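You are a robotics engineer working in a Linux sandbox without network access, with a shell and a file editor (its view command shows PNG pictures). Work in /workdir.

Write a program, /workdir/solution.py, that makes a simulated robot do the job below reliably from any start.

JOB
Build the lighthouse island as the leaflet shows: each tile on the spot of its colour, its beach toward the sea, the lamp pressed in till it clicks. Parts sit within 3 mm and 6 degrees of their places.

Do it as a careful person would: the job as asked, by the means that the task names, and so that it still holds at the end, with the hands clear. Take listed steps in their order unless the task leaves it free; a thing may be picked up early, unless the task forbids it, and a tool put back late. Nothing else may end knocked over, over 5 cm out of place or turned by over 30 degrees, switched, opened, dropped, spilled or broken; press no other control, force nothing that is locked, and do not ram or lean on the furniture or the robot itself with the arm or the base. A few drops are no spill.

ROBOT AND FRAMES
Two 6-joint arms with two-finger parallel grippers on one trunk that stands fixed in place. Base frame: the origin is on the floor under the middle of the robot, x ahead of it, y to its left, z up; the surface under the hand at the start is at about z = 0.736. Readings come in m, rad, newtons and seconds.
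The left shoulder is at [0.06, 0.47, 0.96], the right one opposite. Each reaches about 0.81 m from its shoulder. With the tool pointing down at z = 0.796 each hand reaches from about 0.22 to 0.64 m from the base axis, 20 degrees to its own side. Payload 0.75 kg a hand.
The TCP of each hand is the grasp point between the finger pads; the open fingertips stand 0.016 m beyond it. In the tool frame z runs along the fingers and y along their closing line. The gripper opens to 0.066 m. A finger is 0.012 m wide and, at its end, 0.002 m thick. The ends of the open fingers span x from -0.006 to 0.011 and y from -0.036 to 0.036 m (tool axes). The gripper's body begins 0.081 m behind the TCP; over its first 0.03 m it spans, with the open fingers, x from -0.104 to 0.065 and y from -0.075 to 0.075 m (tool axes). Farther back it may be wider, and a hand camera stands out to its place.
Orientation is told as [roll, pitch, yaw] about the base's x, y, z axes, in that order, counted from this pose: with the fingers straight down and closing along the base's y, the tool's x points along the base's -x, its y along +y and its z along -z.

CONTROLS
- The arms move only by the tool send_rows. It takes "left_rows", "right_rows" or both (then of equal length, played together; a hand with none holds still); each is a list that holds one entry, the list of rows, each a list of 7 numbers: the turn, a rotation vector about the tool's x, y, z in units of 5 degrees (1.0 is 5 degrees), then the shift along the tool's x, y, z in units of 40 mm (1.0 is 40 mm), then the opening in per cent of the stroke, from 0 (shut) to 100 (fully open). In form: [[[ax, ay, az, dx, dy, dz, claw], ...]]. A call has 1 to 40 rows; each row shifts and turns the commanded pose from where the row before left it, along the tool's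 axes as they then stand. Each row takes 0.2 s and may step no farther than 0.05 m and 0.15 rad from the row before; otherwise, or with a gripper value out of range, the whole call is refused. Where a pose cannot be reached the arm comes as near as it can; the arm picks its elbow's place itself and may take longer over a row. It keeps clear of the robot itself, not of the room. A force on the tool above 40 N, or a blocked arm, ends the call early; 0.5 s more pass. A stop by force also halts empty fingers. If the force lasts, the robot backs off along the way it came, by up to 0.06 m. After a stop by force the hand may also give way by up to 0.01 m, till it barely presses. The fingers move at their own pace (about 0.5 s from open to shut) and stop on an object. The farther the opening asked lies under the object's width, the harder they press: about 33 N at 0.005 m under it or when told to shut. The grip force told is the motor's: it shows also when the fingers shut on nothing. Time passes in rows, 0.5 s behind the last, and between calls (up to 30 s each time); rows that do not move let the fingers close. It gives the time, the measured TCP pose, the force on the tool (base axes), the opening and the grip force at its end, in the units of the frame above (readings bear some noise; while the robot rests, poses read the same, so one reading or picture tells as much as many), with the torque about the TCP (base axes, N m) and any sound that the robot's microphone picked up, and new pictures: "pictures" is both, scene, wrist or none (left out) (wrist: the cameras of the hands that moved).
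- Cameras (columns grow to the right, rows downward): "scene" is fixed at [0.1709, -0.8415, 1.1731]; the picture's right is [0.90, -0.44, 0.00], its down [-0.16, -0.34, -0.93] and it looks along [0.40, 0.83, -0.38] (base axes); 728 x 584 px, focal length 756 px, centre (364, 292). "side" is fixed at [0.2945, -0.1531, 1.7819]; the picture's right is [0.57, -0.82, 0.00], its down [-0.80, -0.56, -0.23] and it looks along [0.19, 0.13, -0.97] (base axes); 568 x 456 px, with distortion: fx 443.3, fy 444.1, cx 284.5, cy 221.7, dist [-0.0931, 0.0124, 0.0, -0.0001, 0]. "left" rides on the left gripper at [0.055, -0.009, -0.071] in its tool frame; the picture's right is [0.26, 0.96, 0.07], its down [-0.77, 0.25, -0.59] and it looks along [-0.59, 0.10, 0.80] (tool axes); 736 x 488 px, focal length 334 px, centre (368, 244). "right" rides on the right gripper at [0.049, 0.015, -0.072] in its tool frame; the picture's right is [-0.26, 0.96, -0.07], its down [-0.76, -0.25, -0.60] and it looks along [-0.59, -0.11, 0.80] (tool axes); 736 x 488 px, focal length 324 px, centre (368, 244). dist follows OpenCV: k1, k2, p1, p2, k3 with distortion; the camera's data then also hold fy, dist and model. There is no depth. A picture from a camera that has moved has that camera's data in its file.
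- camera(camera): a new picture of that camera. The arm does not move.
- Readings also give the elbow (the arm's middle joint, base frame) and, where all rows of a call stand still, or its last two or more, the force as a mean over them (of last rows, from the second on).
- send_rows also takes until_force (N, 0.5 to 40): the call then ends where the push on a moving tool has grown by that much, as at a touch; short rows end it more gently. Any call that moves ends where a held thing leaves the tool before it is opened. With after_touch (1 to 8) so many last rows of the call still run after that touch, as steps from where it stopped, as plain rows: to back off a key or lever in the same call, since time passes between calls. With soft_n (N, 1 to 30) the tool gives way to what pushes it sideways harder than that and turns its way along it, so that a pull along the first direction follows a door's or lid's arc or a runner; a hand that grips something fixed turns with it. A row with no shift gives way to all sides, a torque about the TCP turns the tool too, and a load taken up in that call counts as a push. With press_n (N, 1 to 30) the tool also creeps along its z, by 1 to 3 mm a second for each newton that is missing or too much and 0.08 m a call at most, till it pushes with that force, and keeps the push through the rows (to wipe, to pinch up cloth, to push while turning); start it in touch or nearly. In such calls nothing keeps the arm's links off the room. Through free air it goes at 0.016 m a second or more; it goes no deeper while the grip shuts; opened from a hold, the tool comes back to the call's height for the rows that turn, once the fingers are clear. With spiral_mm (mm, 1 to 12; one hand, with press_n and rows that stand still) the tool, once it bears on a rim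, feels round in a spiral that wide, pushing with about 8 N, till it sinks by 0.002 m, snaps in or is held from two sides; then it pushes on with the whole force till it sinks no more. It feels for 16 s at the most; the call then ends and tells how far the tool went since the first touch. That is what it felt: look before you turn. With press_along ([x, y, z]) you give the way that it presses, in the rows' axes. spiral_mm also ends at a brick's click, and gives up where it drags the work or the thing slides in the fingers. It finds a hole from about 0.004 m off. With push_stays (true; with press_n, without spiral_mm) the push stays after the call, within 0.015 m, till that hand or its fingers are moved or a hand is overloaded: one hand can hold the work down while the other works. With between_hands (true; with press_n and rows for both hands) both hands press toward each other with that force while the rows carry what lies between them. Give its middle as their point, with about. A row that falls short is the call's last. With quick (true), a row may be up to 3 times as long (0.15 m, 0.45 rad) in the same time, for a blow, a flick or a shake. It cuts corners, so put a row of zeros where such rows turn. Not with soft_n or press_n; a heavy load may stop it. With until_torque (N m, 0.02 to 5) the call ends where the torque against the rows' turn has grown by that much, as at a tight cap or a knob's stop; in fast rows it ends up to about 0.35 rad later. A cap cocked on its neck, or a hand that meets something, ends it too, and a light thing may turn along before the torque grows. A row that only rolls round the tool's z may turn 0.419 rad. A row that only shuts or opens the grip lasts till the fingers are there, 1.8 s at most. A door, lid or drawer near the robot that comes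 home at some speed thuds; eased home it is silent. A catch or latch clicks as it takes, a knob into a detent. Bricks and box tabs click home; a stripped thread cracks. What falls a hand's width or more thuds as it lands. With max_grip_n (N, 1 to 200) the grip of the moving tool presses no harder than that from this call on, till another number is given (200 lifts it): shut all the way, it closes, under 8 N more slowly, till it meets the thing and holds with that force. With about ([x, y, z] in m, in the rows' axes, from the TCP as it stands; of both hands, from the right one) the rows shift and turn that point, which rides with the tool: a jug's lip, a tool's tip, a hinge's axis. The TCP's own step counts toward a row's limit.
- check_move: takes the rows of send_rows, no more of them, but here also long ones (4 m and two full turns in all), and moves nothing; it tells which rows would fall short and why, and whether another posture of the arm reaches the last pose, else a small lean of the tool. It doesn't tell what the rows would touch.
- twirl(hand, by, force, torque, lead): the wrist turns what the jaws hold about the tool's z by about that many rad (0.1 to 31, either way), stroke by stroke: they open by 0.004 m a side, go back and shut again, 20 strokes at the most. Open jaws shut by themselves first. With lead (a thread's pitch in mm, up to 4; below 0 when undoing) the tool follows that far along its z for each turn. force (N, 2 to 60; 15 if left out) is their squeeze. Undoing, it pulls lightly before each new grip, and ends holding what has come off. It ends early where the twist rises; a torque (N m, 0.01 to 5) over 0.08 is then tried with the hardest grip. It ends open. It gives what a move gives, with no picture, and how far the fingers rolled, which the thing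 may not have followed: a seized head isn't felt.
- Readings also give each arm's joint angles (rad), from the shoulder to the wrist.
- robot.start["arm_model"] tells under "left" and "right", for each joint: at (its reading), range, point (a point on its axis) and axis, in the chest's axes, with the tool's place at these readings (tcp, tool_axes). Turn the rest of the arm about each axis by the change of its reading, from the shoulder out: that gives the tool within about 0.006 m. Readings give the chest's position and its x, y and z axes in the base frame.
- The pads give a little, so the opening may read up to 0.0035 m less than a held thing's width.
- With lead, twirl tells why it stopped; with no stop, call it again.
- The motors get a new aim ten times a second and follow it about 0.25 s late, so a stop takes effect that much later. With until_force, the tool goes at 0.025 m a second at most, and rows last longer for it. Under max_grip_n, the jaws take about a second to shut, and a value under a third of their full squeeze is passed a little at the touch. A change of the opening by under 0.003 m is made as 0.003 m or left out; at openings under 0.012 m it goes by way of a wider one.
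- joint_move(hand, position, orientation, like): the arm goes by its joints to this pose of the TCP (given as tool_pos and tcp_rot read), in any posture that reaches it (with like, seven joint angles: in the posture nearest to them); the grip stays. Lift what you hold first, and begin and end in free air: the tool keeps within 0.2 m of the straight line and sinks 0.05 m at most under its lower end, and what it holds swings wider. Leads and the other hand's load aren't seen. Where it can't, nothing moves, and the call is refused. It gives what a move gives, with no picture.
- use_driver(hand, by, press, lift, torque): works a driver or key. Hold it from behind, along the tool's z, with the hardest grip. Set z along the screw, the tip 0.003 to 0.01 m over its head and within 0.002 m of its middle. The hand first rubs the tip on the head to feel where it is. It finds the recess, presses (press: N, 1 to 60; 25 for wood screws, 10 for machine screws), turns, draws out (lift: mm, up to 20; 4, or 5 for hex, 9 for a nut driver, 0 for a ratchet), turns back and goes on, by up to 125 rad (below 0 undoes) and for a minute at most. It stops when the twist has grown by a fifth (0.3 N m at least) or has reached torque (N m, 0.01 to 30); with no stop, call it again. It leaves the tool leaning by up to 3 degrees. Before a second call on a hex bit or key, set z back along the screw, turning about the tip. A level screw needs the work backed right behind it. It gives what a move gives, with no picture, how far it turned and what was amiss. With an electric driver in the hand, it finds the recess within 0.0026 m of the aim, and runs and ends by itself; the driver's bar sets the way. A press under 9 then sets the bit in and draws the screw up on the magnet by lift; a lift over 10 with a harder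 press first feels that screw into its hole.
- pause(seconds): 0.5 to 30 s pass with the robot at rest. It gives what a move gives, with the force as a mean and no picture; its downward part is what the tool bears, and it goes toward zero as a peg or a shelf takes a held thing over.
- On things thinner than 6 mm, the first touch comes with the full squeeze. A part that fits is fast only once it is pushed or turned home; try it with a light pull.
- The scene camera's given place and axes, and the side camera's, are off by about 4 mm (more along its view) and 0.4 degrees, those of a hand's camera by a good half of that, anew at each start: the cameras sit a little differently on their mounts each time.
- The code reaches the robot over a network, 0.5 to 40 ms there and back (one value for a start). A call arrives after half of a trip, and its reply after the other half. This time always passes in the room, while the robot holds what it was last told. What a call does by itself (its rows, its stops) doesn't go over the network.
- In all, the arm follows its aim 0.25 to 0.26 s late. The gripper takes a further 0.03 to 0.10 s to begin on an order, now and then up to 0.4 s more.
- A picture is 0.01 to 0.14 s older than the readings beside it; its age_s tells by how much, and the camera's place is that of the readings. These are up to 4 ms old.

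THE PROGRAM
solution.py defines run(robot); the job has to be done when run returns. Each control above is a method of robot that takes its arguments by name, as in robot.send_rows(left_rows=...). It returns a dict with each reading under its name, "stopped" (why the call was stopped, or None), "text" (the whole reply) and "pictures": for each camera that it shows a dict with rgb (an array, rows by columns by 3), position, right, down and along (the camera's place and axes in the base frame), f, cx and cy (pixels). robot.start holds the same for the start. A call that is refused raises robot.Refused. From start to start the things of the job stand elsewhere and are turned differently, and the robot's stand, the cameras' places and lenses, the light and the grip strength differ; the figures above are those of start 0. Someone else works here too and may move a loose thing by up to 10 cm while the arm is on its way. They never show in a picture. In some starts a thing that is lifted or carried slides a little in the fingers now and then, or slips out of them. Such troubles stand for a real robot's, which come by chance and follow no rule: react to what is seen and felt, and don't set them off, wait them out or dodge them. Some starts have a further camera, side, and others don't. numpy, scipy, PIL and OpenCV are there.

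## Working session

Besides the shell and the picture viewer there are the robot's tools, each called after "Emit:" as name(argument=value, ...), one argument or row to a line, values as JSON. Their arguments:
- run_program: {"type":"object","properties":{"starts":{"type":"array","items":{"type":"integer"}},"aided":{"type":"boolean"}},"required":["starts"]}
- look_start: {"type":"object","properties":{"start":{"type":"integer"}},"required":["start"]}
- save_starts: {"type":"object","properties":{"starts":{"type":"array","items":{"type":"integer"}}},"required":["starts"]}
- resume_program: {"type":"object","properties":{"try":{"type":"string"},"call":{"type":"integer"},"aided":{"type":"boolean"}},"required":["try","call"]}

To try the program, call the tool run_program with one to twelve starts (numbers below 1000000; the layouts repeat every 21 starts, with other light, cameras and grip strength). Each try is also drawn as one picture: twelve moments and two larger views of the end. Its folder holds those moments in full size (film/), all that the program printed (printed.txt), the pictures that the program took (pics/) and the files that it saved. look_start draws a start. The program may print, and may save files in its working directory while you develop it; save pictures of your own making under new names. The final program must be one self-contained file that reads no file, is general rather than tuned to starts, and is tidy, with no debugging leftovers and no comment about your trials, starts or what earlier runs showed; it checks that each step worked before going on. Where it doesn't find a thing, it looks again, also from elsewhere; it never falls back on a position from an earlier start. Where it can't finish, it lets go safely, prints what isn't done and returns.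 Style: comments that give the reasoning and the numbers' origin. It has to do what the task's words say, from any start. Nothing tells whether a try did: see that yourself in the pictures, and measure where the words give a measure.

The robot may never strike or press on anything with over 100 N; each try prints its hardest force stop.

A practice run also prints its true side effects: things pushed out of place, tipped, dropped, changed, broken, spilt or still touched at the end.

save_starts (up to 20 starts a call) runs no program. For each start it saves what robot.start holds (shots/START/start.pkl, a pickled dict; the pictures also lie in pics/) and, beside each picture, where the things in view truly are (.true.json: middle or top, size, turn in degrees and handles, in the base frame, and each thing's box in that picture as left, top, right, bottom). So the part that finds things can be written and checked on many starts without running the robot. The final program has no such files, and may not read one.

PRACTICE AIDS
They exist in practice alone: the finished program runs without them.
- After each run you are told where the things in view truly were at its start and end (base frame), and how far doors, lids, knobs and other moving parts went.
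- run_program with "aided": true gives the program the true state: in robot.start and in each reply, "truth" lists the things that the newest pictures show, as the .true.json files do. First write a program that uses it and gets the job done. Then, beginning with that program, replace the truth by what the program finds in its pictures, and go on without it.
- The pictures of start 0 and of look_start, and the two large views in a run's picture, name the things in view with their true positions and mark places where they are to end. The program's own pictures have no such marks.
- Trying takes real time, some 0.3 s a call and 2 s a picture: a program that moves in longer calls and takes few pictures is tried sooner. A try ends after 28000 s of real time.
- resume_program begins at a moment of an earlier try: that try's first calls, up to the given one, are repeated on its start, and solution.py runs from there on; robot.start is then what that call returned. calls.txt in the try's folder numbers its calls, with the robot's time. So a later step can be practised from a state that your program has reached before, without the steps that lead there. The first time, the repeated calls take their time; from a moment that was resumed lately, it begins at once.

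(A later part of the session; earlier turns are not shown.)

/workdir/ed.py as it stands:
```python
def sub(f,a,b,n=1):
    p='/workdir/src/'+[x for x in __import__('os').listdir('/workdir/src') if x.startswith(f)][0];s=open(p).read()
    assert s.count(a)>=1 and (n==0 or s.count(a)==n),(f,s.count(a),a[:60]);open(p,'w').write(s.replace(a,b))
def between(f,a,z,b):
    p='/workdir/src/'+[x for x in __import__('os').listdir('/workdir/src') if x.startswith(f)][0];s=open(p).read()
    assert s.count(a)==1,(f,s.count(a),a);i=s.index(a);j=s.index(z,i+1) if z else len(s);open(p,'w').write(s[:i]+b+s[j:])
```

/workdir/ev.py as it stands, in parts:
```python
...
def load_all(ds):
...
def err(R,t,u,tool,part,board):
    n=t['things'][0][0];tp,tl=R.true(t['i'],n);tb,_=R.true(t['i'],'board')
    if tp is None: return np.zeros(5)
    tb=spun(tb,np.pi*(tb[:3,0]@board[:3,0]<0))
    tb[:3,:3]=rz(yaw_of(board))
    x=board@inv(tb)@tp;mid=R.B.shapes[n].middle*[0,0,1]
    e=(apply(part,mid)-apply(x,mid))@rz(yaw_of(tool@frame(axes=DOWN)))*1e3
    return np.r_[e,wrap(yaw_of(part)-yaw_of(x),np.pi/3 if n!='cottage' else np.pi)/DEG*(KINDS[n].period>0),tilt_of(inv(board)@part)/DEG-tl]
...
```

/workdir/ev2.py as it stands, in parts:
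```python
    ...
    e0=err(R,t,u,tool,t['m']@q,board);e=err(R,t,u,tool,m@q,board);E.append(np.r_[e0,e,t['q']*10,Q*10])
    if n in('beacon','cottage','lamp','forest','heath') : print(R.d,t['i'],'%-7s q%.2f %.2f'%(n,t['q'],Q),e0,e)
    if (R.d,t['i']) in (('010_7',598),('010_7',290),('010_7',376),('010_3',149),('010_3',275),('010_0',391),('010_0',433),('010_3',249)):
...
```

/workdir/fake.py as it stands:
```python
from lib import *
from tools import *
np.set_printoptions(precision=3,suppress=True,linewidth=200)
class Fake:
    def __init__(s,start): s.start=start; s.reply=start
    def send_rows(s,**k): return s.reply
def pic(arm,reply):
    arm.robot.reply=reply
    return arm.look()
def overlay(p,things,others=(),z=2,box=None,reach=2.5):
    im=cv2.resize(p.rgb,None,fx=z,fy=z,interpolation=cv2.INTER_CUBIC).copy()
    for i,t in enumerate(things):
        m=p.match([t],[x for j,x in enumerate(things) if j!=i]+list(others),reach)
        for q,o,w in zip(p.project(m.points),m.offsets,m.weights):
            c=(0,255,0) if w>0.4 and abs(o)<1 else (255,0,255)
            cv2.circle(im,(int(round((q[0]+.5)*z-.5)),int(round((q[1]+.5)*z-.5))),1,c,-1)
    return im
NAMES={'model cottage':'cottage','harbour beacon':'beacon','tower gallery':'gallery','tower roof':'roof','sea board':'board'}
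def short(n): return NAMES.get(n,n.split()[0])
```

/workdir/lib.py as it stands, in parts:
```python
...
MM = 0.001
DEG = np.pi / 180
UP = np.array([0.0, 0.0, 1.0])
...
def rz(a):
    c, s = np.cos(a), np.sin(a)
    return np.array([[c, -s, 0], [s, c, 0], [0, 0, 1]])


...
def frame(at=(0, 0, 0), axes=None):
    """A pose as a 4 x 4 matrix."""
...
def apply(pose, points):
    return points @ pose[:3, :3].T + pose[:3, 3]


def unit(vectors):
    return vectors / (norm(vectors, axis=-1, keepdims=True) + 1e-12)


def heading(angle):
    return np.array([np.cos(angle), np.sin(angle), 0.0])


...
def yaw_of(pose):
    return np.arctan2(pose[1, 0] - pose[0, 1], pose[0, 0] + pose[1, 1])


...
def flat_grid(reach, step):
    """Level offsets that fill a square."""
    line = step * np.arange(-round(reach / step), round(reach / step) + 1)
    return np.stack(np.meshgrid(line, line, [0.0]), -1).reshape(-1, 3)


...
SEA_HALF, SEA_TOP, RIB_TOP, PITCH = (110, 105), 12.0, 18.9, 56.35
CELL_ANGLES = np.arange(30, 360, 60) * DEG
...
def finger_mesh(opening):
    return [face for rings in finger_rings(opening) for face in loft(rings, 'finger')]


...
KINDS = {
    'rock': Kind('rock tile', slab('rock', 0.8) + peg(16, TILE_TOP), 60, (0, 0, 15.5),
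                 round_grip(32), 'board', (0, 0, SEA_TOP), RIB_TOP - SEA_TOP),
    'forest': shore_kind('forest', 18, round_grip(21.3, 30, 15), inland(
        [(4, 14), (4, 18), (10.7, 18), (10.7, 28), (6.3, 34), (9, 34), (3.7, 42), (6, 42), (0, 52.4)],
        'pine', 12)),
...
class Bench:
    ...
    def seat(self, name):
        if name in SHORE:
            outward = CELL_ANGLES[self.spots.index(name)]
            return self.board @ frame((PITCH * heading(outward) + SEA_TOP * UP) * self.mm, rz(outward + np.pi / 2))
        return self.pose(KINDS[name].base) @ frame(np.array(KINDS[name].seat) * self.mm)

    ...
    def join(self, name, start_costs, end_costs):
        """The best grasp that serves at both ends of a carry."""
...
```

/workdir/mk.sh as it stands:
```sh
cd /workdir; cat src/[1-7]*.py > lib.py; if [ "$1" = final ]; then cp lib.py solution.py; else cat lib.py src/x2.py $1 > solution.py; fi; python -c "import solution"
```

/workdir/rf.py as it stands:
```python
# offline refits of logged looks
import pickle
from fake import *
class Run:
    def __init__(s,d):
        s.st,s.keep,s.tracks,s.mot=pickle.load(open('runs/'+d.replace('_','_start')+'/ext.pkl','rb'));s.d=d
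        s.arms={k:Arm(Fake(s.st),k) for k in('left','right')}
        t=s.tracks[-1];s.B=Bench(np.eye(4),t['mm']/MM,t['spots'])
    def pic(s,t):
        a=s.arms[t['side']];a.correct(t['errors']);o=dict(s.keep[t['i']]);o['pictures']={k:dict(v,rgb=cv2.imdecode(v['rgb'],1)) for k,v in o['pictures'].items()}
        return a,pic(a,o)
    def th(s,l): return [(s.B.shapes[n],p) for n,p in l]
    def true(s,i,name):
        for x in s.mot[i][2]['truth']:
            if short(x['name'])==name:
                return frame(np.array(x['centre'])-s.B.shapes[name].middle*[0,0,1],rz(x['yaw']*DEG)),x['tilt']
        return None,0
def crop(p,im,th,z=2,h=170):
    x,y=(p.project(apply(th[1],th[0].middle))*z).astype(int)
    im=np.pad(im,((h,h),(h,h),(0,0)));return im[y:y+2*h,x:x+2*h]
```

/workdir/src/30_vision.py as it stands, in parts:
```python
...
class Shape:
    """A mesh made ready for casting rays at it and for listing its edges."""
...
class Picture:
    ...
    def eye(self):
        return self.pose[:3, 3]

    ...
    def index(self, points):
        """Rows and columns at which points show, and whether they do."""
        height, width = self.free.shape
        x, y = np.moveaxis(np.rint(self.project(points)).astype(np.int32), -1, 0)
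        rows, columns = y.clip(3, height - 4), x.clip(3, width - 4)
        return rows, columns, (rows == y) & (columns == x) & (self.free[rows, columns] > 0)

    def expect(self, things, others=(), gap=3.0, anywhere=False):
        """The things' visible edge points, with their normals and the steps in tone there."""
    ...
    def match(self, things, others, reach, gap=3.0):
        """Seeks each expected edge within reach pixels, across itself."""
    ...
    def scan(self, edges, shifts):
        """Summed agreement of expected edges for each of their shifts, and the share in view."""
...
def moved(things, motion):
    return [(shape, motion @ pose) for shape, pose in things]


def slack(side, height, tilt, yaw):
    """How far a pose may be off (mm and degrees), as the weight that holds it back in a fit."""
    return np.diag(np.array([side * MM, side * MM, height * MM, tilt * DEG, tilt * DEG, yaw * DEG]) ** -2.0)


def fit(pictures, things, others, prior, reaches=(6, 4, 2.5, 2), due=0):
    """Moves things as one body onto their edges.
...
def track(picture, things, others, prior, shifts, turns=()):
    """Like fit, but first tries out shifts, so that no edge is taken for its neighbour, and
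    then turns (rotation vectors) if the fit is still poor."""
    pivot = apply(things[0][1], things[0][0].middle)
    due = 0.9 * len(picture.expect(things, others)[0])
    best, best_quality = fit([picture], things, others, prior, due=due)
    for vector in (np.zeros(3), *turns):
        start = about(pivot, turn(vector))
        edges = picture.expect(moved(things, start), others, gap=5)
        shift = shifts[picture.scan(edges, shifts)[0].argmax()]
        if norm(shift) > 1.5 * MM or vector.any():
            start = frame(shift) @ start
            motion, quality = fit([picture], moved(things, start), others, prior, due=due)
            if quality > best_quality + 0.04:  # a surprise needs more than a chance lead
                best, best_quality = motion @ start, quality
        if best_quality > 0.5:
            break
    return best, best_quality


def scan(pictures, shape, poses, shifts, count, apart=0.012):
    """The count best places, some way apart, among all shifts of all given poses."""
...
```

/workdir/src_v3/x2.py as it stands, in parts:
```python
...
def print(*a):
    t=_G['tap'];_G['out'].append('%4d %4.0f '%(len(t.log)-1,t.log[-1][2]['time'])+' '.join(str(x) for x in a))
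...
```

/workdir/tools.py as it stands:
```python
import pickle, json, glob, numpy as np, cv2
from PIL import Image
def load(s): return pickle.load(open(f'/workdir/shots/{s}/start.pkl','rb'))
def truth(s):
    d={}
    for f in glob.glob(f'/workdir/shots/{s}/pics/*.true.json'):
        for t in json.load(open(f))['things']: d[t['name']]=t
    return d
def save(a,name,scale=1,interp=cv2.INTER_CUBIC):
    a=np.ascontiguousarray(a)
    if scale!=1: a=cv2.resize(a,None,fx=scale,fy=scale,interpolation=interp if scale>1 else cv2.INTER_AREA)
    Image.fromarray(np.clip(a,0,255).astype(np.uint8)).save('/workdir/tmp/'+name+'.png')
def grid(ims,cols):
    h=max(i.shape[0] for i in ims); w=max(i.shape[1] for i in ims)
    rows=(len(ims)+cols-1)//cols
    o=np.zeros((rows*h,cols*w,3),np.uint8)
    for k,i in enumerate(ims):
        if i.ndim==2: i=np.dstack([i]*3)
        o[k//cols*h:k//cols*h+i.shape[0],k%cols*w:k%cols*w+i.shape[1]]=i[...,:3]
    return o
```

View /workdir/tmp/a.png

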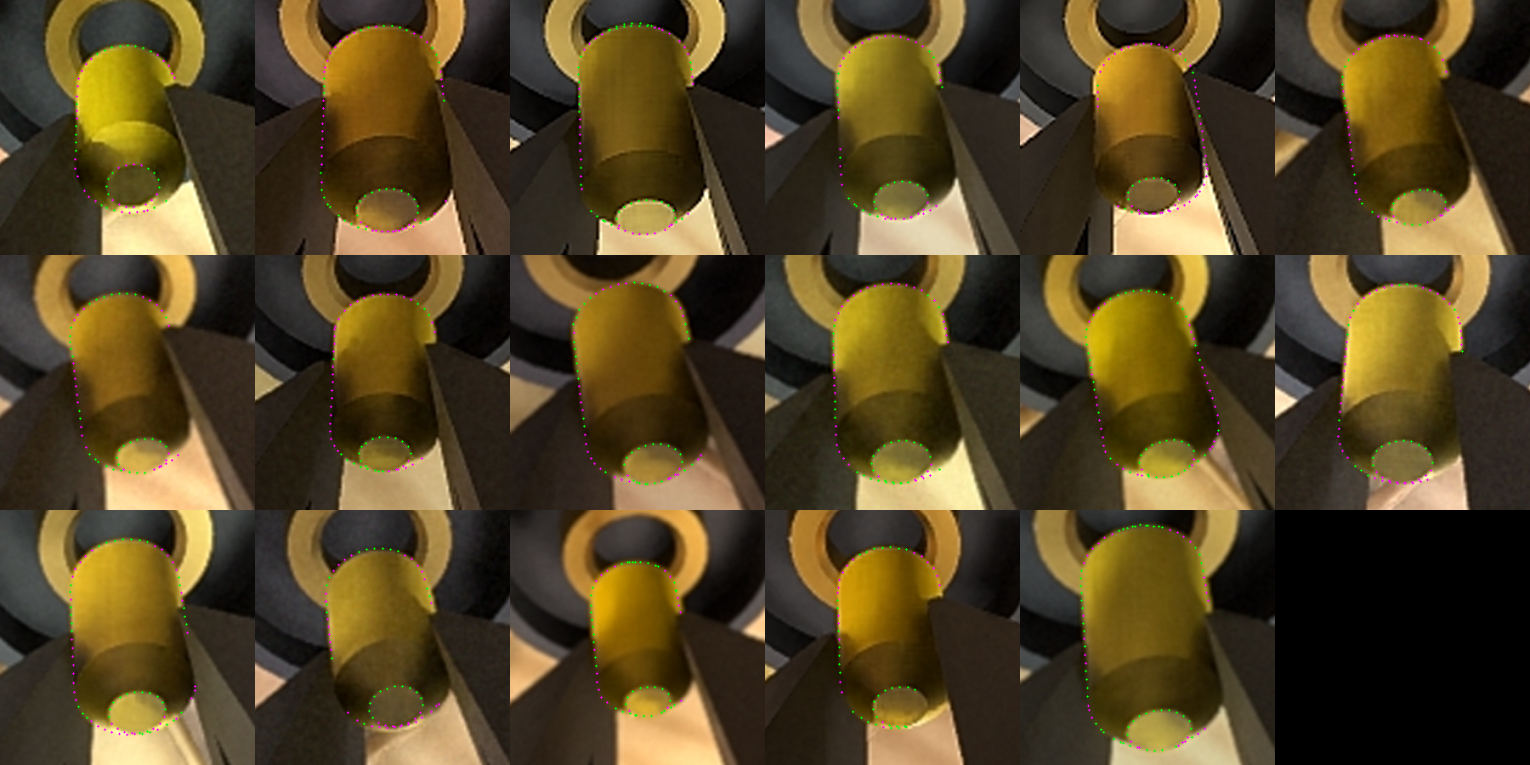

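```bash
cd /workdir && export OMP_NUM_THREADS=1 && python - <<'E'
from ed import *
sub('30','if quality > best_quality + 0.04:  # a surprise needs more than a chance lead','if quality > best_quality + 0.8 / np.sqrt(due + 1):  # more than a chance lead')
E
sh mk.sh; cat > t3.py <<'E'
from ev import *
import glob
E=[]
for d in sys.argv[1:]:
  for R,t,u,tool,p in load_all([d[5:].replace('start','')]):
    board=u['m']@u['things'][0][1];n,P=t['things'][0]
    if n=='lamp': continue
    p.free[:]=1;th=R.th(t['things']);oth=[(Shape(finger_mesh(p.opening+1.5*MM)),tool)]+R.th(t['others'])
    axes=tool[:3,[2,0,1]];turns=[g*DEG*ax for g in(-7,7,-15,15) for ax in(tool[:3,1],UP)]
    m,q=track(p,th,oth,t['prior'],flat_grid(10*MM,MM)@axes.T,turns)
    e0=err(R,t,u,tool,t['m']@P,board);e=err(R,t,u,tool,m@P,board);E.append(np.r_[e0,e,t['q'],q])
    if norm(e[:2])>1.7 or abs(e[2])>2.5 or abs(e[3:]).max()>2.5 or q<.33 or norm(err(R,t,u,tool,P,board)[:3])>3.3: print(R.d,t['i'],n,'%.2f %.2f'%(t['q'],q),err(R,t,u,tool,P,board),e0,e)
np.set_printoptions(precision=2);print(len(E),np.mean(E,0),np.std(E,0))
E
python t3.py runs/013_* > tmp/a.txt & python t3.py runs/014_start1[02-9]; wait; cat tmp/a.txt
```

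```text
014_10 265 beacon 0.72 0.64 [ 1.  -0.  -3.3 -0.  -0.2] [ 0.7  0.7 -1.8 -0.  -0. ] [ 0.8  0.7 -2.  -0.  -0.1]
014_13 126 field 0.48 0.48 [-0.8 -1.9  1.8 -1.  -0.7] [-1.  -1.8  1.7 -1.6 -0.7] [-1.  -1.8  1.7 -1.6 -0.7]
014_13 178 forest 0.41 0.41 [-2.  -0.5  1.4 -0.9 -0.4] [-2.  -0.3  1.3 -1.  -0.4] [-2.  -0.3  1.3 -1.  -0.4]
014_13 236 harbour 0.67 0.67 [-0.5  1.6  0.8 -1.7  0.7] [-0.4  1.8  0.7 -1.7  0.8] [-0.4  1.8  0.7 -1.7  0.8]
014_13 393 gallery 0.72 0.72 [-1.1  1.6 -0.4  0.   0.3] [-1.   1.8  0.   0.   0.4] [-1.   1.8  0.   0.   0.4]
014_13 439 lantern 0.62 0.62 [-2.1  1.9 -0.1 -2.1 -0.4] [-2.1  2.   0.2 -1.1 -0.3] [-2.1  2.   0.2 -1.1 -0.3]
014_13 466 roof 0.47 0.47 [-0.7  1.6 -0.5 -0.   0.6] [-0.8  1.7 -0.4 -0.   0.5] [-0.8  1.7 -0.4 -0.   0.5]
014_14 176 forest 0.54 0.54 [-1.6  0.6  0.1 -0.1 -0.7] [-1.8  0.7  0.5  0.3 -0.5] [-1.8  0.7  0.5  0.3 -0.5]
014_14 211 field 0.53 0.53 [-1.6  0.8  0.5  0.5 -0.1] [-1.5  1.   0.5  0.8 -0.3] [-1.5  1.   0.5  0.8 -0.3]
014_15 341 slim 0.58 0.58 [-1.6 -0.3  0.5  0.   0.1] [-1.7 -0.5  0.4  0.   0.1] [-1.7 -0.5  0.4  0.   0.1]
014_17 124 heath 0.65 0.65 [-1.  -1.8  0.9 -2.5  0.4] [-0.6 -1.8  0.6 -1.4  0.3] [-0.6 -1.8  0.6 -1.4  0.3]
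014_17 298 cottage 0.55 0.55 [ 1.6 -1.5 -1.3 -1.5  0.4] [ 1.8 -1.5 -0.9 -1.3  0.4] [ 1.8 -1.5 -0.9 -1.3  0.4]
014_17 331 wide 0.65 0.65 [ 0.2  0.   5.7 -0.  -0.8] [-0.3  0.2 -0.1 -0.   0.8] [-0.3  0.2 -0.1 -0.   0.8]
014_17 440 lantern 0.54 0.54 [-0.2  1.8 -1.5 -0.5  0.2] [ 0.3  1.8 -1.6 -1.2  0.2] [ 0.3  1.8 -1.6 -1.2  0.2]
014_17 488 roof 0.68 0.68 [ 0.9 -2.1  2.1 -0.  -0.6] [ 1.5 -2.1 -1.4 -0.  -0.1] [ 1.5 -2.1 -1.4 -0.  -0.1]
014_19 413 lantern 0.61 0.61 [-0.7  1.7 -1.5 -0.2 -0.6] [-1.2  1.9 -1.6  0.7 -0.5] [-1.2  1.9 -1.6  0.7 -0.5]
014_19 435 roof 0.46 0.46 [-1.7  1.3 -2.1  0.   0.1] [-1.6  1.4 -2.   0.  -0. ] [-1.6  1.4 -2.   0.  -0. ]
133 [-0.3   0.17  0.04 -0.12  0.26 -0.32  0.16  0.06 -0.12  0.25  0.58  0.58] [0.79 0.75 0.81 0.68 0.56 0.76 0.75 0.77 0.67 0.56 0.08 0.07]
013_0 139 crag 0.61 0.61 [-0.5 -1.   7.   0.3 -2.6] [-0.1 -0.5 -0.3  0.2  0.4] [-0.1 -0.5 -0.3  0.2  0.4]
013_0 321 red 0.54 0.54 [ 0.3  0.4  3.8  0.  -1.3] [ 0.4  0.1 -0.   0.  -0.1] [ 0.4  0.1 -0.   0.  -0.1]
013_1 78 rock 0.55 0.55 [-0.8 -1.   6.8 -0.7  0.4] [-0.6 -0.4  0.4 -0.1  0.4] [-0.6 -0.4  0.4 -0.1  0.4]
013_1 351 gallery 0.78 0.78 [-2.6  0.2 -1.3  0.  -0.8] [-2.   0.1 -0.9  0.  -0.6] [-2.   0.1 -0.9  0.  -0.6]
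013_1 393 lantern 0.62 0.62 [-2.2 -1.2 -0.6 -0.1 -0.6] [-2.1 -1.2 -0.7 -0.1 -0.5] [-2.1 -1.2 -0.7 -0.1 -0.5]
013_1 420 roof 0.48 0.48 [ 0.1 -1.9 -1.9  0.   0.1] [ 0.1 -2.  -1.7  0.   0.1] [ 0.1 -2.  -1.7  0.   0.1]
013_2 142 forest 0.48 0.48 [-1.4 -0.4  0.5 -0.   0.5] [-1.5 -0.9  0.6  0.1  0.6] [-1.5 -0.9  0.6  0.2  0.6]
013_2 339 slim 0.57 0.57 [-1.4  1.8  0.6 -0.  -0.6] [-1.3  1.5  0.9 -0.  -0.6] [-1.3  1.5  0.9 -0.  -0.6]
013_4 313 wide 0.64 0.64 [-2.2  0.3 -3.1  0.   0.4] [ 0.   0.1 -1.   0.   0.3] [ 0.   0.1 -1.   0.   0.3]
013_4 383 gallery 0.74 0.74 [-1.5  0.7 -0.6  0.  -0.7] [-2.   0.6 -0.1  0.  -0.7] [-2.   0.6 -0.1  0.  -0.7]
013_4 445 roof 0.60 0.60 [-3.2  1.8 -0.8  0.   0.5] [-1.8  1.6 -0.8  0.   0.5] [-1.8  1.6 -0.8  0.   0.5]
013_5 107 garden 0.55 0.50 [-2.5 -0.4  1.4  1.8  0.1] [-2.  -0.4  1.5  1.9  0.4] [-2.  -0.4  1.4  1.8  0.3]
013_5 131 harbour 0.73 0.73 [-0.8 -2.1  0.8  1.8  0.2] [-0.6 -2.   0.6  1.5  0.6] [-0.6 -2.   0.6  1.5  0.6]
013_5 237 beacon 0.49 0.44 [ 2.1  0.3  0.3  0.  -0.3] [ 2.5  0.5 -0.3  0.   0. ] [ 1.9  0.4  0.6  0.  -0.4]
013_5 257 cottage 0.51 0.51 [-0.8 -1.6  0.4  1.1  0.2] [-0.9 -1.5  0.5  0.9  1.3] [-0.9 -1.5  0.5  0.9  1.3]
013_5 308 red 0.52 0.52 [-4.4  2.7 -2.3 -0.  -0.8] [-1.3  1.4  0.7 -0.  -0. ] [-1.3  1.4  0.7 -0.  -0. ]
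013_5 332 slim 0.49 0.49 [-1.5  2.   1.5 -0.   0.3] [-2.5  1.1  1.  -0.   0.6] [-2.5  1.1  1.  -0.   0.6]
013_5 434 roof 0.57 0.57 [-2.8  1.   0.5 -0.  -0.5] [-2.8 -0.2  0.2 -0.   0.1] [-2.8 -0.2  0.2 -0.   0.1]
120 [-0.42  0.06  0.08  0.12  0.1  -0.42  0.06  0.08  0.11  0.08  0.59  0.58] [0.8  0.65 0.67 0.55 0.52 0.78 0.64 0.66 0.55 0.51 0.08 0.08]
```

```bash
cd /workdir && cat src/x3.py; sed -n '/BEGIN lamp/,/PLACED lamp/p' runs/013_start5/dbg.txt | cut -c1-150 | tail -16; sed -n '400,412p' runs/014_start18/calls.txt | cut -c1-120
```

```text
def _run(robot):
    B=Builder(robot);a=B.arms['right'];_G['b']=B
    K=np.array([70,265,227,10.4,37,10.4]);rec=[]
    a.jump(B.parking(a));a.grip(0)
    for at,az,tl in (((0.30,-0.03),60,28),((0.28,-0.06),0,20)):
        T=frame((*at,TABLE+0.06),leaning(az*DEG,tl*DEG));a.glide(raised(T,.15),T);a.glide(raised(T,-.047),pace=SLOW)
        tip=np.array([4*MM,0,15.8*MM]);q=a.joints.copy();J=a.levers(apply(a.tool,tip));mid=a.leads.mean(0)
        o,c=heading(q[0]),heading(q[0]+np.pi/2)
        Fs=[(0,0,z) for z in (3,6,9,12,15,18,21,18,15,12,9,6,9,12,15)]+[(x,0,15) for x in (2,4,2,0,-2,-4,-2,0)]+[(0,x,15) for x in (2,4,2,0,-2,-4,-2,0)]+[(0,0,9),(0,0,3)]
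        try:
            for x,y,z in Fs:
                F=x*o+y*c-z*UP;r=a.send([q+mid+J.T@F/K],rest=4)
                d=(apply(a.tool,tip)-apply(a.tool_at(q),tip))*1e3
                print((x,y,z),'F',a.force@rz(q[0]),'M',np.array(r['right_moment'])@rz(q[0])*10,'d',d@rz(q[0]),'dq',(a.joints-q)*1e3)
                rec.append((a.aim,a.joints,a.force,np.array(r['right_moment'])))
        except Setback as e: print(e)
        a.glide(raised(T,.05))
    pickle.dump(rec,open('rec.pkl','wb'))
 381  784     poise 1 [-0.4  1.3  2.2  0.2  0.1] -> [-0.1 -0.2  1.4  0.2  0.1]
 382  785     sink 4.4 [ 0.3 -0.2 -2.  -0.   0.5] lead [ 0 -3 -3 -2 -2  0] F [-0.3 -0.5  2.1] w11.7
 383  787     press 6.0 [-0.1 -0.2 -5.9 -0.   0.8] lead [-2  3 -2  2  4 -2] F [1.3 0.  5.1] w11.7
 384  788     press 9.0 [-1.6 -0.8 -6.3 -0.   0.3] lead [-2 13  5  1  3 -2] F [-1.  -0.1 12.5] w11.7
 385  789     press 12.0 [-1.4 -0.8 -6.3 -0.   0.5] lead [-2 19 10  1  0 -1] F [-0.9 -0.1 15.1] w11.7
 386  791     press 15.0 [-1.2 -0.7 -6.3 -0.   0.5] lead [-2 26 11  1  1 -1] F [ 2.2 -0.9 19.6] w11.7
 387  792     press 18.0 [-1.4 -0.5 -6.3 -0.1  0.4] lead [-2 34 12  3  4 -1] F [ 3.  -0.  21.2] w11.7
 388  793     press 21.0 [-1.2 -0.7 -6.4 -0.   0.5] lead [-2 40 15  3  3 -2] F [ 0.7 -0.2 23.9] w11.7
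 389  795     press 24.0 [-1.2 -0.7 -6.4 -0.   0.5] lead [-2 46 18  4  4 -2] F [ 0.4 -0.  25.7] w11.7
 390  796     press 27.0 [-1.  -0.9 -6.6 -0.   0.5] lead [-3 54 18  5  5 -2] F [-2.5 -0.1 30.2] w11.7
 391  798     press 30.0 [-0.9 -1.4 -6.2 -0.   0.5] lead [-2 60 22  1  4  0] F [ 1.  -0.3 33.2] w11.3
 392  799     press 33.0 [-0.  -1.3 -6.2  0.1  0.7] lead [-2 67 24  2  1 -3] F [-6.  -0.2 32.5] w11.3
 396  805     see_island board q0.66 n1537 [-0.6  0.2  0.9 -0.4  0.2 -0. ]
 396  805     see_part lamp q0.43 n63 [ 3.3 -2.4 -0.1 -1.2 -1.7  0.2]
 396  805   seat lamp True [ -1.3   1.    0.5  -0.4   3.2 -69.9]
 396  805 PLACED lamp
400 815.2 s send_rows
401 816.5 s send_rows
402 817.9 s send_rows
403 819.2 s send_rows
404 820.6 s send_rows
405 821.9 s send_rows
406 823.2 s send_rows
407 824.6 s send_rows
408 825.9 s send_rows
409 827.2 s send_rows
410 828.3 s send_rows
411 830.2 s send_rows
412 834.9 s send_rows
```

```bash
cd /workdir && export OMP_NUM_THREADS=1 && cat > fin.py <<'E'
# true final offsets of the tower from the board's centre
import sys,pickle,numpy as np
from fake import *
for d in sys.argv[1:]:
    mot=pickle.load(open(d+'/ext.pkl','rb'))[3];L={}
    for n,k,o in mot:
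        for x in o.get('truth',[]): L[short(x['name'])]=x
    b=np.array(L['board']['centre'])
    print(d[5:],' '.join('%s(%d,%d)'%(n[:3],*np.rint((np.array(L[n]['centre'])-b)[:2]*1e3)) for n in('rock','wide','red','slim','gallery','lantern','roof')),b[:2])
E
python fin.py runs/013_* runs/014_start1[02-79]; grep -h -B1 "seat lamp" runs/01[34]_*/dbg.txt | grep see_part | awk '{printf "%s ",$5}'
```

```text
013_start0 roc(0,0) wid(0,0) red(0,1) sli(0,1) gal(0,0) lan(0,1) roo(0,0) [0.304 0.007]
013_start1 roc(0,0) wid(0,0) red(0,1) sli(0,1) gal(0,1) lan(0,1) roo(0,1) [0.317 0.023]
013_start2 roc(1,1) wid(1,1) red(1,1) sli(1,1) gal(1,1) lan(1,0) roo(1,-1) [0.334 0.022]
013_start4 roc(0,0) wid(1,0) red(1,0) sli(1,1) gal(1,1) lan(1,1) roo(2,1) [0.317 0.03 ]
013_start5 roc(0,1) wid(0,1) red(1,1) sli(1,1) gal(1,1) lan(2,1) roo(2,1) [ 0.308 -0.035]
013_start6 roc(0,0) wid(0,0) red(0,0) sli(0,0) gal(-1,0) lan(-1,-1) roo(-1,-1) [0.296 0.025]
013_start8 roc(0,0) wid(0,1) red(1,1) sli(0,1) gal(1,1) lan(1,2) roo(1,1) [0.351 0.021]
013_start9 roc(0,0) wid(0,0) red(0,0) sli(1,0) gal(1,0) lan(1,-1) roo(2,-1) [0.337 0.036]
014_start10 roc(0,1) wid(0,1) red(0,1) sli(1,1) gal(1,0) lan(1,0) roo(1,-1) [0.299 0.026]
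014_start12 roc(0,0) wid(0,1) red(1,1) sli(1,1) gal(1,1) lan(0,1) roo(1,0) [ 0.342 -0.018]
014_start13 roc(1,0) wid(0,0) red(1,0) sli(1,0) gal(1,0) lan(2,0) roo(2,0) [0.295 0.021]
014_start14 roc(0,0) wid(0,0) red(0,0) sli(0,0) gal(0,0) lan(-1,0) roo(-1,0) [ 0.302 -0.075]
014_start15 roc(0,0) wid(1,0) red(1,1) sli(1,0) gal(1,0) lan(1,-1) roo(1,-1) [0.316 0.036]
014_start16 roc(0,0) wid(0,1) red(0,1) sli(0,1) gal(0,1) lan(-1,0) roo(-1,0) [ 0.302 -0.042]
014_start17 roc(0,0) wid(0,-1) red(0,-1) sli(-1,-2) gal(-1,-2) lan(-1,-3) roo(-1,-3) [0.288 0.034]
014_start19 roc(1,0) wid(1,0) red(2,-1) sli(2,-1) gal(3,0) lan(3,-1) roo(4,-1) [0.319 0.033]
q0.39 q0.41 q0.53 q0.40 q0.43 q0.37 q0.37 q0.37 q0.44 q0.41 q0.39 q0.35 q0.35 q0.43 q0.36 q0.41 
```

View /workdir/runs/014_start19/film.png

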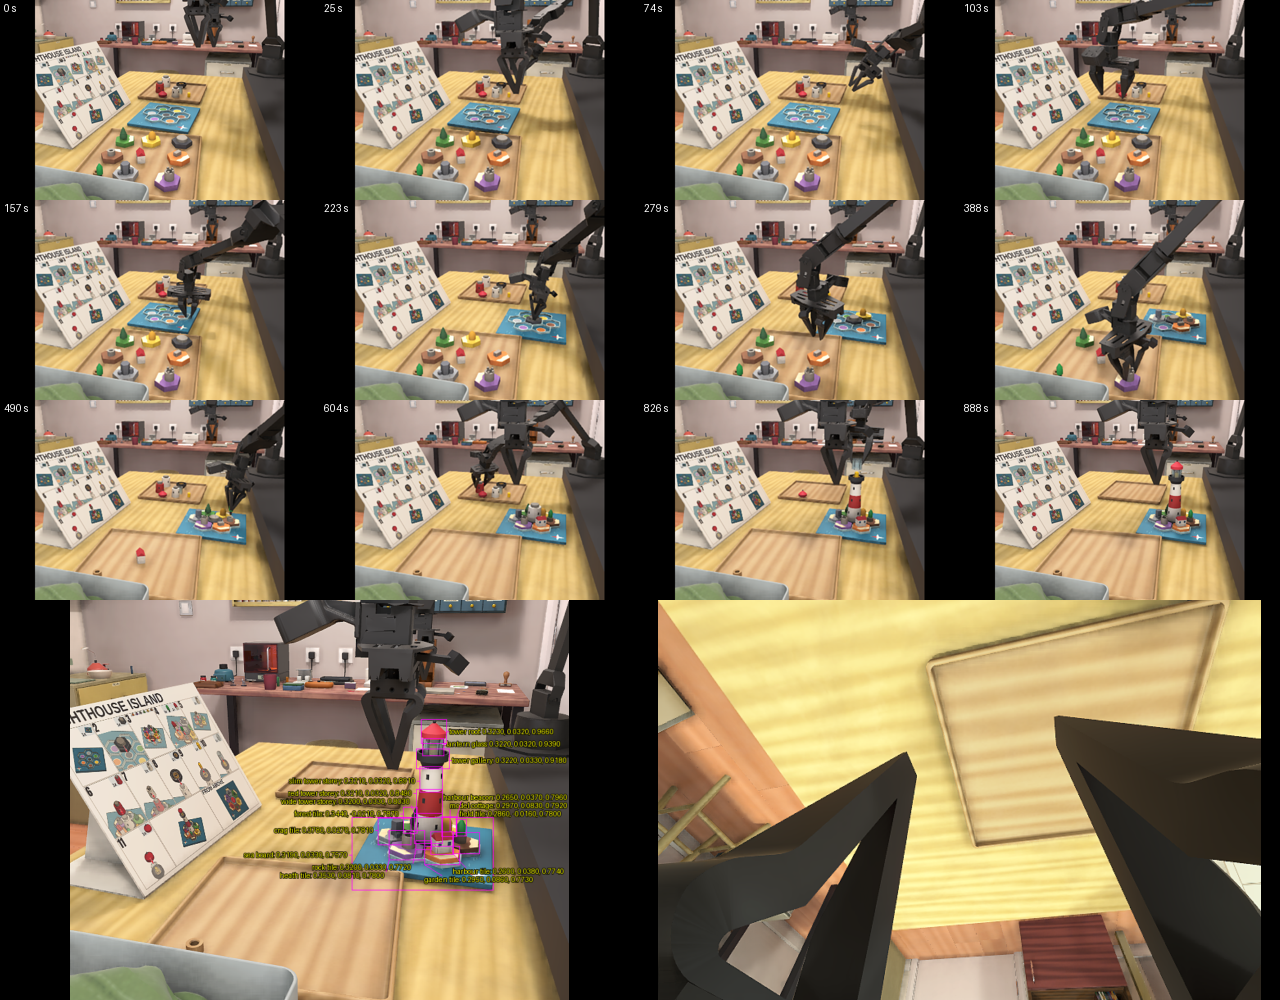

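```bash
cd /workdir && export OMP_NUM_THREADS=1 && cat > t4.py <<'E'
from rf import *
import sys,glob
np.set_printoptions(precision=1)
TOW=('wide','red','slim','gallery','lamp','lantern','roof');E={}
for d in sys.argv[1:]:
    R=Run(d[5:].replace('start',''));s=R.d+' '
    for k,t in enumerate(R.tracks[:-1]):
        u=R.tracks[k+1]
        if t['who']=='see_island' and u['i']==t['i'] and u['who']=='see_part' and u['things'][0][0] in ('red','slim','gallery','lantern','roof'):
            a,p=R.pic(t);n=u['things'][0][0]
            low=[(x,t['m']@P) for x,P in t['things'] if x not in TOW];up=[(x,t['m']@P) for x,P in t['things'] if x in TOW];top=u['m']@u['things'][0][1]
            tp,_=R.true(t['i'],n);tb,_=R.true(t['i'],'board');tr=(tp-tb)[:2,3]*1e3;mid=R.B.shapes[n].middle*UP
            es=[]
            for pr in (None,slack(4,2,.3,2),slack(6,3,2,2)):
                m=np.eye(4) if pr is None else fit([p],R.th(low),R.th(up+[(n,top)]),pr)[0]
                B=m@low[0][1];x=apply(inv(B)@top,mid);sight=unit(x-apply(inv(B),p.eye))
                z=sum(KINDS[j].seat[2] for j in ('rock',)+TOW[:TOW.index(n)+1] if j!='lamp')*t['mm']+mid[2]
                x=x-0*sight*(x[2]-z)/sight[2]
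                es.append((rz(yaw_of(B))@x)[:2]*1e3-tr)
            E.setdefault(n,[]).append(np.r_[tr,np.ravel(es)])
            if n in('gallery','roof'): s+=' %s true%s err%s'%(n,tr,np.ravel(es))
    print(s)
for n in E: print(n,np.sqrt(np.mean(np.square(E[n]),0)))
E
python t4.py runs/013_* > tmp/a.txt & python t4.py runs/014_start1[02-79]; wait; cat tmp/a.txt; sed -n '/BEGIN slim/,$p' runs/014_start19/dbg.txt | grep -E "BEGIN|sink|press|sway" | cut -c1-125
```

```text
014_10  gallery true[0. 0.] err[ 0.7  0.2  0.7 -0.2  0.9 -0.8] roof true[ 1. -1.] err[-0.5  0.1 -0.8 -0.  -1.5  0.1]
014_12  gallery true[1. 1.] err[-0.6 -0.4 -0.4 -0.8 -0.3 -1. ] roof true[1. 0.] err[-1.  -0.7 -1.3 -1.1 -1.4 -1.8]
014_13  gallery true[ 1. -1.] err[-1.6  0.7 -1.6 -0.1 -1.8 -0.6] roof true[2. 0.] err[-2.7 -0.7 -2.5 -1.1 -2.1 -1.7]
014_14  gallery true[0. 1.] err[ 0.2 -0.8  0.4 -0.5  0.4 -0.3] roof true[-1.  0.] err[-0.2  0.5 -1.3  0.6 -1.7  0.9]
014_15  gallery true[2. 1.] err[-1.8  0.  -2.1  0.1 -2.6  0.2] roof true[ 1. -1.] err[-0.9  0.7 -0.6  0.3  0.1  0.3]
014_16  gallery true[0. 2.] err[-0.2 -1.2 -0.2 -1.  -0.1 -0.9] roof true[-1.  0.] err[-0.6  0.6 -0.8 -0.2 -1.  -1.2]
014_17  gallery true[ 0. -2.] err[ 0.1  1.8 -0.2  1.1 -0.6  0.8] roof true[-1. -3.] err[ 0.9  1.8  0.4  0.4  0.2 -0.8]
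014_19  gallery true[ 3. -1.] err[-2.5  0.3 -2.8  0.1 -3.4 -0.2] roof true[ 4. -1.] err[-2.3  0.1 -2.   0.1 -2.2  1.7]
red [1.1 0.7 0.6 0.7 0.6 0.7 0.6 0.7]
slim [0.9 0.9 0.8 0.9 0.9 1.  0.9 1.1]
gallery [1.4 1.3 1.3 0.9 1.4 0.6 1.7 0.7]
lantern [1.3 1.2 1.1 1.  1.2 1.1 1.5 1.2]
roof [1.8 1.2 1.4 0.8 1.4 0.6 1.5 1.2]
013_0  gallery true[0. 0.] err[-0.2  0.  -0.5  0.3 -0.6  0.5] roof true[0. 0.] err[-0.2  0.  -0.4  0.1 -0.7  2. ]
013_1  gallery true[1. 2.] err[-0.4 -1.7 -0.7 -1.1 -0.9 -0.8] roof true[0. 1.] err[ 1.  -0.9  0.2 -1.1 -2.7  0.4]
013_2  gallery true[1. 1.] err[-0.3 -0.6 -0.8 -0.5 -1.8 -0.6] roof true[ 1. -1.] err[-0.7  0.  -0.8 -0.7 -0.5 -1. ]
013_4  gallery true[0. 0.] err[-0.6  0.1 -0.9  0.5 -1.   0.5] roof true[2. 1.] err[-1.9 -1.5 -1.3 -1.  -0.6 -0.1]
013_5  gallery true[0. 2.] err[-0.2 -2.  -0.9 -1.8 -1.  -1.7] roof true[2. 1.] err[-1.6 -1.  -1.6 -0.3 -1.4  0.1]
013_6  gallery true[0. 0.] err[-0.2  0.5 -0.8  0.4 -1.4  0.2] roof true[-1. -1.] err[ 0.8 -0.   0.3 -0.6  0.2 -1.8]
013_8  gallery true[1. 1.] err[-1.1 -0.2 -0.7 -0.3 -0.6 -0.5] roof true[1. 1.] err[-1.  -0.8 -1.2 -0.7 -1.2 -0.1]
013_9  gallery true[1. 1.] err[-0.5 -0.8 -0.3 -1.  -0.2 -1. ] roof true[ 2. -1.] err[-0.9  0.5 -0.5 -0.5 -0.4 -1.3]
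red [0.7 0.7 0.5 0.5 0.6 0.5 0.6 0.5]
slim [0.7 0.8 0.9 0.9 1.  0.8 1.  0.7]
gallery [0.7 1.2 0.5 1.  0.7 0.9 1.1 0.9]
lantern [1.1 1.4 1.2 1.2 1.3 1.3 1.6 1.5]
roof [1.4 0.9 1.1 0.8 0.9 0.7 1.2 1.1]
 338  678 BEGIN slim
 353  707     sink 6.6 [-0.6  1.4 -0.6 -0.2  0.9] lead [-2 14 -2 11  6 -1] F [ 0.8 -0.3  2.9] w33.9
 354  708     sway 4.0 [-0.6  4.2 -6.1 -0.3  1.7] lead [-1 11  1 14  6 -3] F [-0.2  0.6  0.9] w33.9
 356  711     press 4.0 [-1.2  0.8 -8.7  0.3  0.7] lead [-2 20  0  4  7 -9] F [-3.2 -0.5 11.4] w33.9
 360  717 BEGIN gallery
 373  749     sink 4.0 [-0.3  1.2 -5.   0.1  1. ] lead [-3  7 -1 14  0 -2] F [-1.7  0.6  2.2] w51.0
 375  752     press 4.0 [-0.8  0.1 -9.5  0.5  0.5] lead [ -4  22  -1  16   6 -14] F [-1.9  0.7  6.1] w51.0
 379  758 BEGIN lamp
 393  790     sink 6.6 [-0.7  0.4 -2.1 -0.1  0.5] lead [-5 15 -3 13  5 -5] F [-7.   0.1  2.3] w12.2
 394  791     press 6.0 [-1.5  1.  -3.2 -0.1  0.6] lead [-2 25  4  9  8 -3] F [2.  0.4 8.2] w12.2
 395  792     press 9.0 [-1.3  0.7 -4.2 -0.1  0.8] lead [-4 32  8 13  8 -6] F [-0.5  0.4 11.9] w12.2
 396  794     press 12.0 [-1.6  0.5 -5.  -0.1  0.8] lead [-5 38 12 13  9 -7] F [ 3.1  0.4 16.4] w12.2
 397  795     press 15.0 [-1.5  0.6 -5.5 -0.1  0.8] lead [-4 45 18 13  7 -6] F [ 0.7  1.  17.1] w12.2
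 398  796     press 18.0 [-1.7  0.5 -9.2 -0.1  0.9] lead [-5 47 20 14 10 -7] F [-2.4 -0.4 18.7] w12.2
 402  802 BEGIN lantern
 419  835     sink 5.1 [ 0.   0.8 -1.6 -0.2  0.7] lead [-5 13  2 11  1 -2] F [ 0.5 -0.6  2.2] w31.3
 420  836     sway 4.0 [ 0.2  2.6 -6.2 -0.2  1.4] lead [-4 16 -3 12  7 -2] F [ 1.3 -0.   4.2] w31.3
 422  839     press 4.0 [-0.2  0.5 -7.2  0.   0.7] lead [-4 21  1  7  5 -4] F [1.9 1.3 8.7] w31.3
 426  846 BEGIN roof
 440  875     sink 6.1 [ 0.3  1.7 -2.7 -0.2  1.2] lead [-4 15 -6 17  0 -2] F [-1.9  0.9  0.6] w38.0
 442  878     press 4.0 [-0.   0.6 -7.6 -0.1  0.8] lead [-3 22  2 10  2 -3] F [-9.   0.4  4.7] w38.0
```

```bash
cd /workdir && export OMP_NUM_THREADS=1 && sed -i 's/x=x-0\*sight/x=x-sight/' t4.py && sed -i 's/print(n,np.sqrt(np.mean(np.square(E\[n\]),0)))/print(n,np.mean(E[n],0),np.std(E[n],0))/' t4.py && python t4.py runs/013_* runs/014_start1[02-79] | tail -8
```

```text
014_16  gallery true[0. 2.] err[ 0.3 -0.9  0.4 -0.7  0.4 -0.6] roof true[-1.  0.] err[-0.1  0.7 -0.2 -0.1 -0.5 -1.1]
014_17  gallery true[ 0. -2.] err[ 0.8  2.1  0.4  1.4 -0.2  1. ] roof true[-1. -3.] err[0.9 2.6 0.4 1.5 0.2 0. ]
014_19  gallery true[ 3. -1.] err[-1.   1.4 -1.4  1.1 -2.5  0.4] roof true[ 4. -1.] err[-2.   0.3 -1.6  0.3 -1.8  2.1]
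red [ 0.4  0.4 -0.1  0.2 -0.2  0.1 -0.2  0.1] [0.8 0.6 0.5 0.5 0.5 0.5 0.5 0.5]
slim [ 0.4  0.4 -0.2  0.1 -0.2  0.1 -0.3  0.1] [0.7 0.8 0.5 0.6 0.6 0.6 0.6 0.6]
gallery [ 0.7  0.5 -0.1  0.3 -0.3  0.2 -0.6  0.1] [0.8 1.1 0.8 0.8 0.7 0.7 0.8 0.7]
lantern [ 0.7  0.3 -0.5 -0.  -0.4  0.  -0.8 -0.1] [1.  1.3 1.  0.9 0.7 0.7 0.5 1. ]
roof [ 0.8 -0.3 -0.5  0.3 -0.4  0.2 -0.6  0.3] [1.4 1.  1.  0.9 0.8 0.6 0.7 1.2]
```

```bash
cd /workdir && export OMP_NUM_THREADS=1 && cat > t5.py <<'E'
from ev import *
TOW=('wide','red','slim','gallery','lamp','lantern','roof');E=[]
for d in sys.argv[1:]:
  for R,t,u,tool,p in load_all([d[5:].replace('start','')]):
    n,P=t['things'][0];P=t['m']@P
    if n not in('gallery','lantern','roof'): continue
    low=[(x,u['m']@Q) for x,Q in u['things'] if x not in TOW];up=[(x,u['m']@Q) for x,Q in u['things'] if x in TOW]
    es=[]
    for pr in (None,slack(4,2,.3,2),slack(6,3,1,2),'flat'):
        if isinstance(pr,str):
            b=low[0][1];m0=frame(b[:3,3],rz(yaw_of(b)))@inv(b);m=fit([p],moved(R.th(low),m0),R.th(up+[(n,P)]),slack(4,2,.3,2))[0]@m0
        else: m=np.eye(4) if pr is None else fit([p],R.th(low),R.th(up+[(n,P)]),pr)[0]
        es+=list(err(R,t,u,tool,P,m@low[0][1])[:2])
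    E.append(es)
E=np.array(E);np.set_printoptions(precision=2);print(E.mean(0),E.std(0),norm(E.reshape(len(E),-1,2),axis=2).max(0))
E
cat > t6.py <<'E'
# false fits one cell off
from rf import *
import sys
rng=np.random.default_rng(0);out=[]
def best_step(p,th,oth,mm):
    steps=np.array([0*UP]+[PITCH*mm*heading(a+yaw_of(th[0][1])) for a in CELL_ANGLES])
    a,s=p.scan(p.expect(th,oth,gap=5),steps);return (a/(s+.2)).argmax()
for d in sys.argv[1:]:
    R=Run(d[5:].replace('start',''))
    for t in [t for t in R.tracks if t['who']=='see_island' and t['q']>.45][:7]:
        a,p=R.pic(t);th=moved(R.th(t['things']),t['m']);oth=R.th(t['others'])
        ok=best_step(p,th,oth,t['mm'])
        for k in rng.choice(6,2,False):
            f=moved(th,frame(PITCH*t['mm']*heading(CELL_ANGLES[k]+yaw_of(th[0][1]))))
            m,q=fit([p],f,oth,t['prior']);out.append((t['q'],ok,q,best_step(p,moved(f,m),oth,t['mm'])))
o=np.array(out);print(len(o),'true rejected',(o[:,1]>0).sum(),'false q',np.percentile(o[:,2],[10,50,90,100]),'pass',(o[:,2]>.42).sum(),'and unflagged',((o[:,2]>.42)&(o[:,3]==0)).sum())
E
python t5.py runs/013_* runs/014_start1[02-79] & python t6.py runs/014_start1[02-9]; wait
```

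```text
126 true rejected 0 false q [0.265 0.424 0.546 0.623] pass 66 and unflagged 32
[-0.75  0.38 -1.18  0.49 -1.41  0.55 -0.67  0.3 ] [0.86 0.94 0.69 0.7  0.91 0.74 0.66 0.67] [2.89 2.91 4.54 2.53]
```

```bash
cd /workdir && export OMP_NUM_THREADS=1 && cat > t6.py <<'E'
# false fits one cell off
from rf import *
import sys,time
rng=np.random.default_rng(0);out=[];T=0
def count(p,th,oth):
    f=p.match(th,oth,2,5);return f.weights@(abs(f.offsets)<1.3)
def ratio(p,th,oth,mm):
    c=[count(p,moved(th,frame(PITCH*mm*heading(a+yaw_of(th[0][1])))),oth) for a in CELL_ANGLES]
    return max(c)/(count(p,th,oth)+1e-6)
for d in sys.argv[1:]:
    R=Run(d[5:].replace('start',''));L=[t for t in R.tracks if t['who']=='see_island' and t['q']>.43]
    for t in L[:8]+L[8::4]:
        a,p=R.pic(t);th=moved(R.th(t['things']),t['m']);oth=R.th(t['others'])
        t0=time.time();ok=ratio(p,th,oth,t['mm']);T+=time.time()-t0
        for k in rng.choice(6,2,False):
            f=moved(th,frame(PITCH*t['mm']*heading(CELL_ANGLES[k]+yaw_of(th[0][1]))))
            m,q=fit([p],f,oth,t['prior']);out.append((len(th),ok,q,ratio(p,moved(f,m),oth,t['mm']) if q>.42 else 0))
o=np.array(out);b=o[:,2]>.42;print(len(o),'%.2fs'%(2*T/len(o)),'true ratio',np.percentile(o[:,1],[50,90,97,100]),'false pass',b.sum(),np.bincount(o[b,0].astype(int)),'ratio',np.percentile(o[b,3],[0,3,10,30,50]))
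E
python t6.py runs/013_* & python t6.py runs/014_start1[02-9]; wait
```

```text
244 0.06s true ratio [0.516 0.776 0.803 0.815] false pass 58 [ 0 56  1  1] ratio [1.268 1.365 1.479 1.692 1.907]
270 0.06s true ratio [0.52  0.724 0.774 0.819] false pass 69 [ 0 69] ratio [1.258 1.316 1.502 1.65  1.77 ]
```

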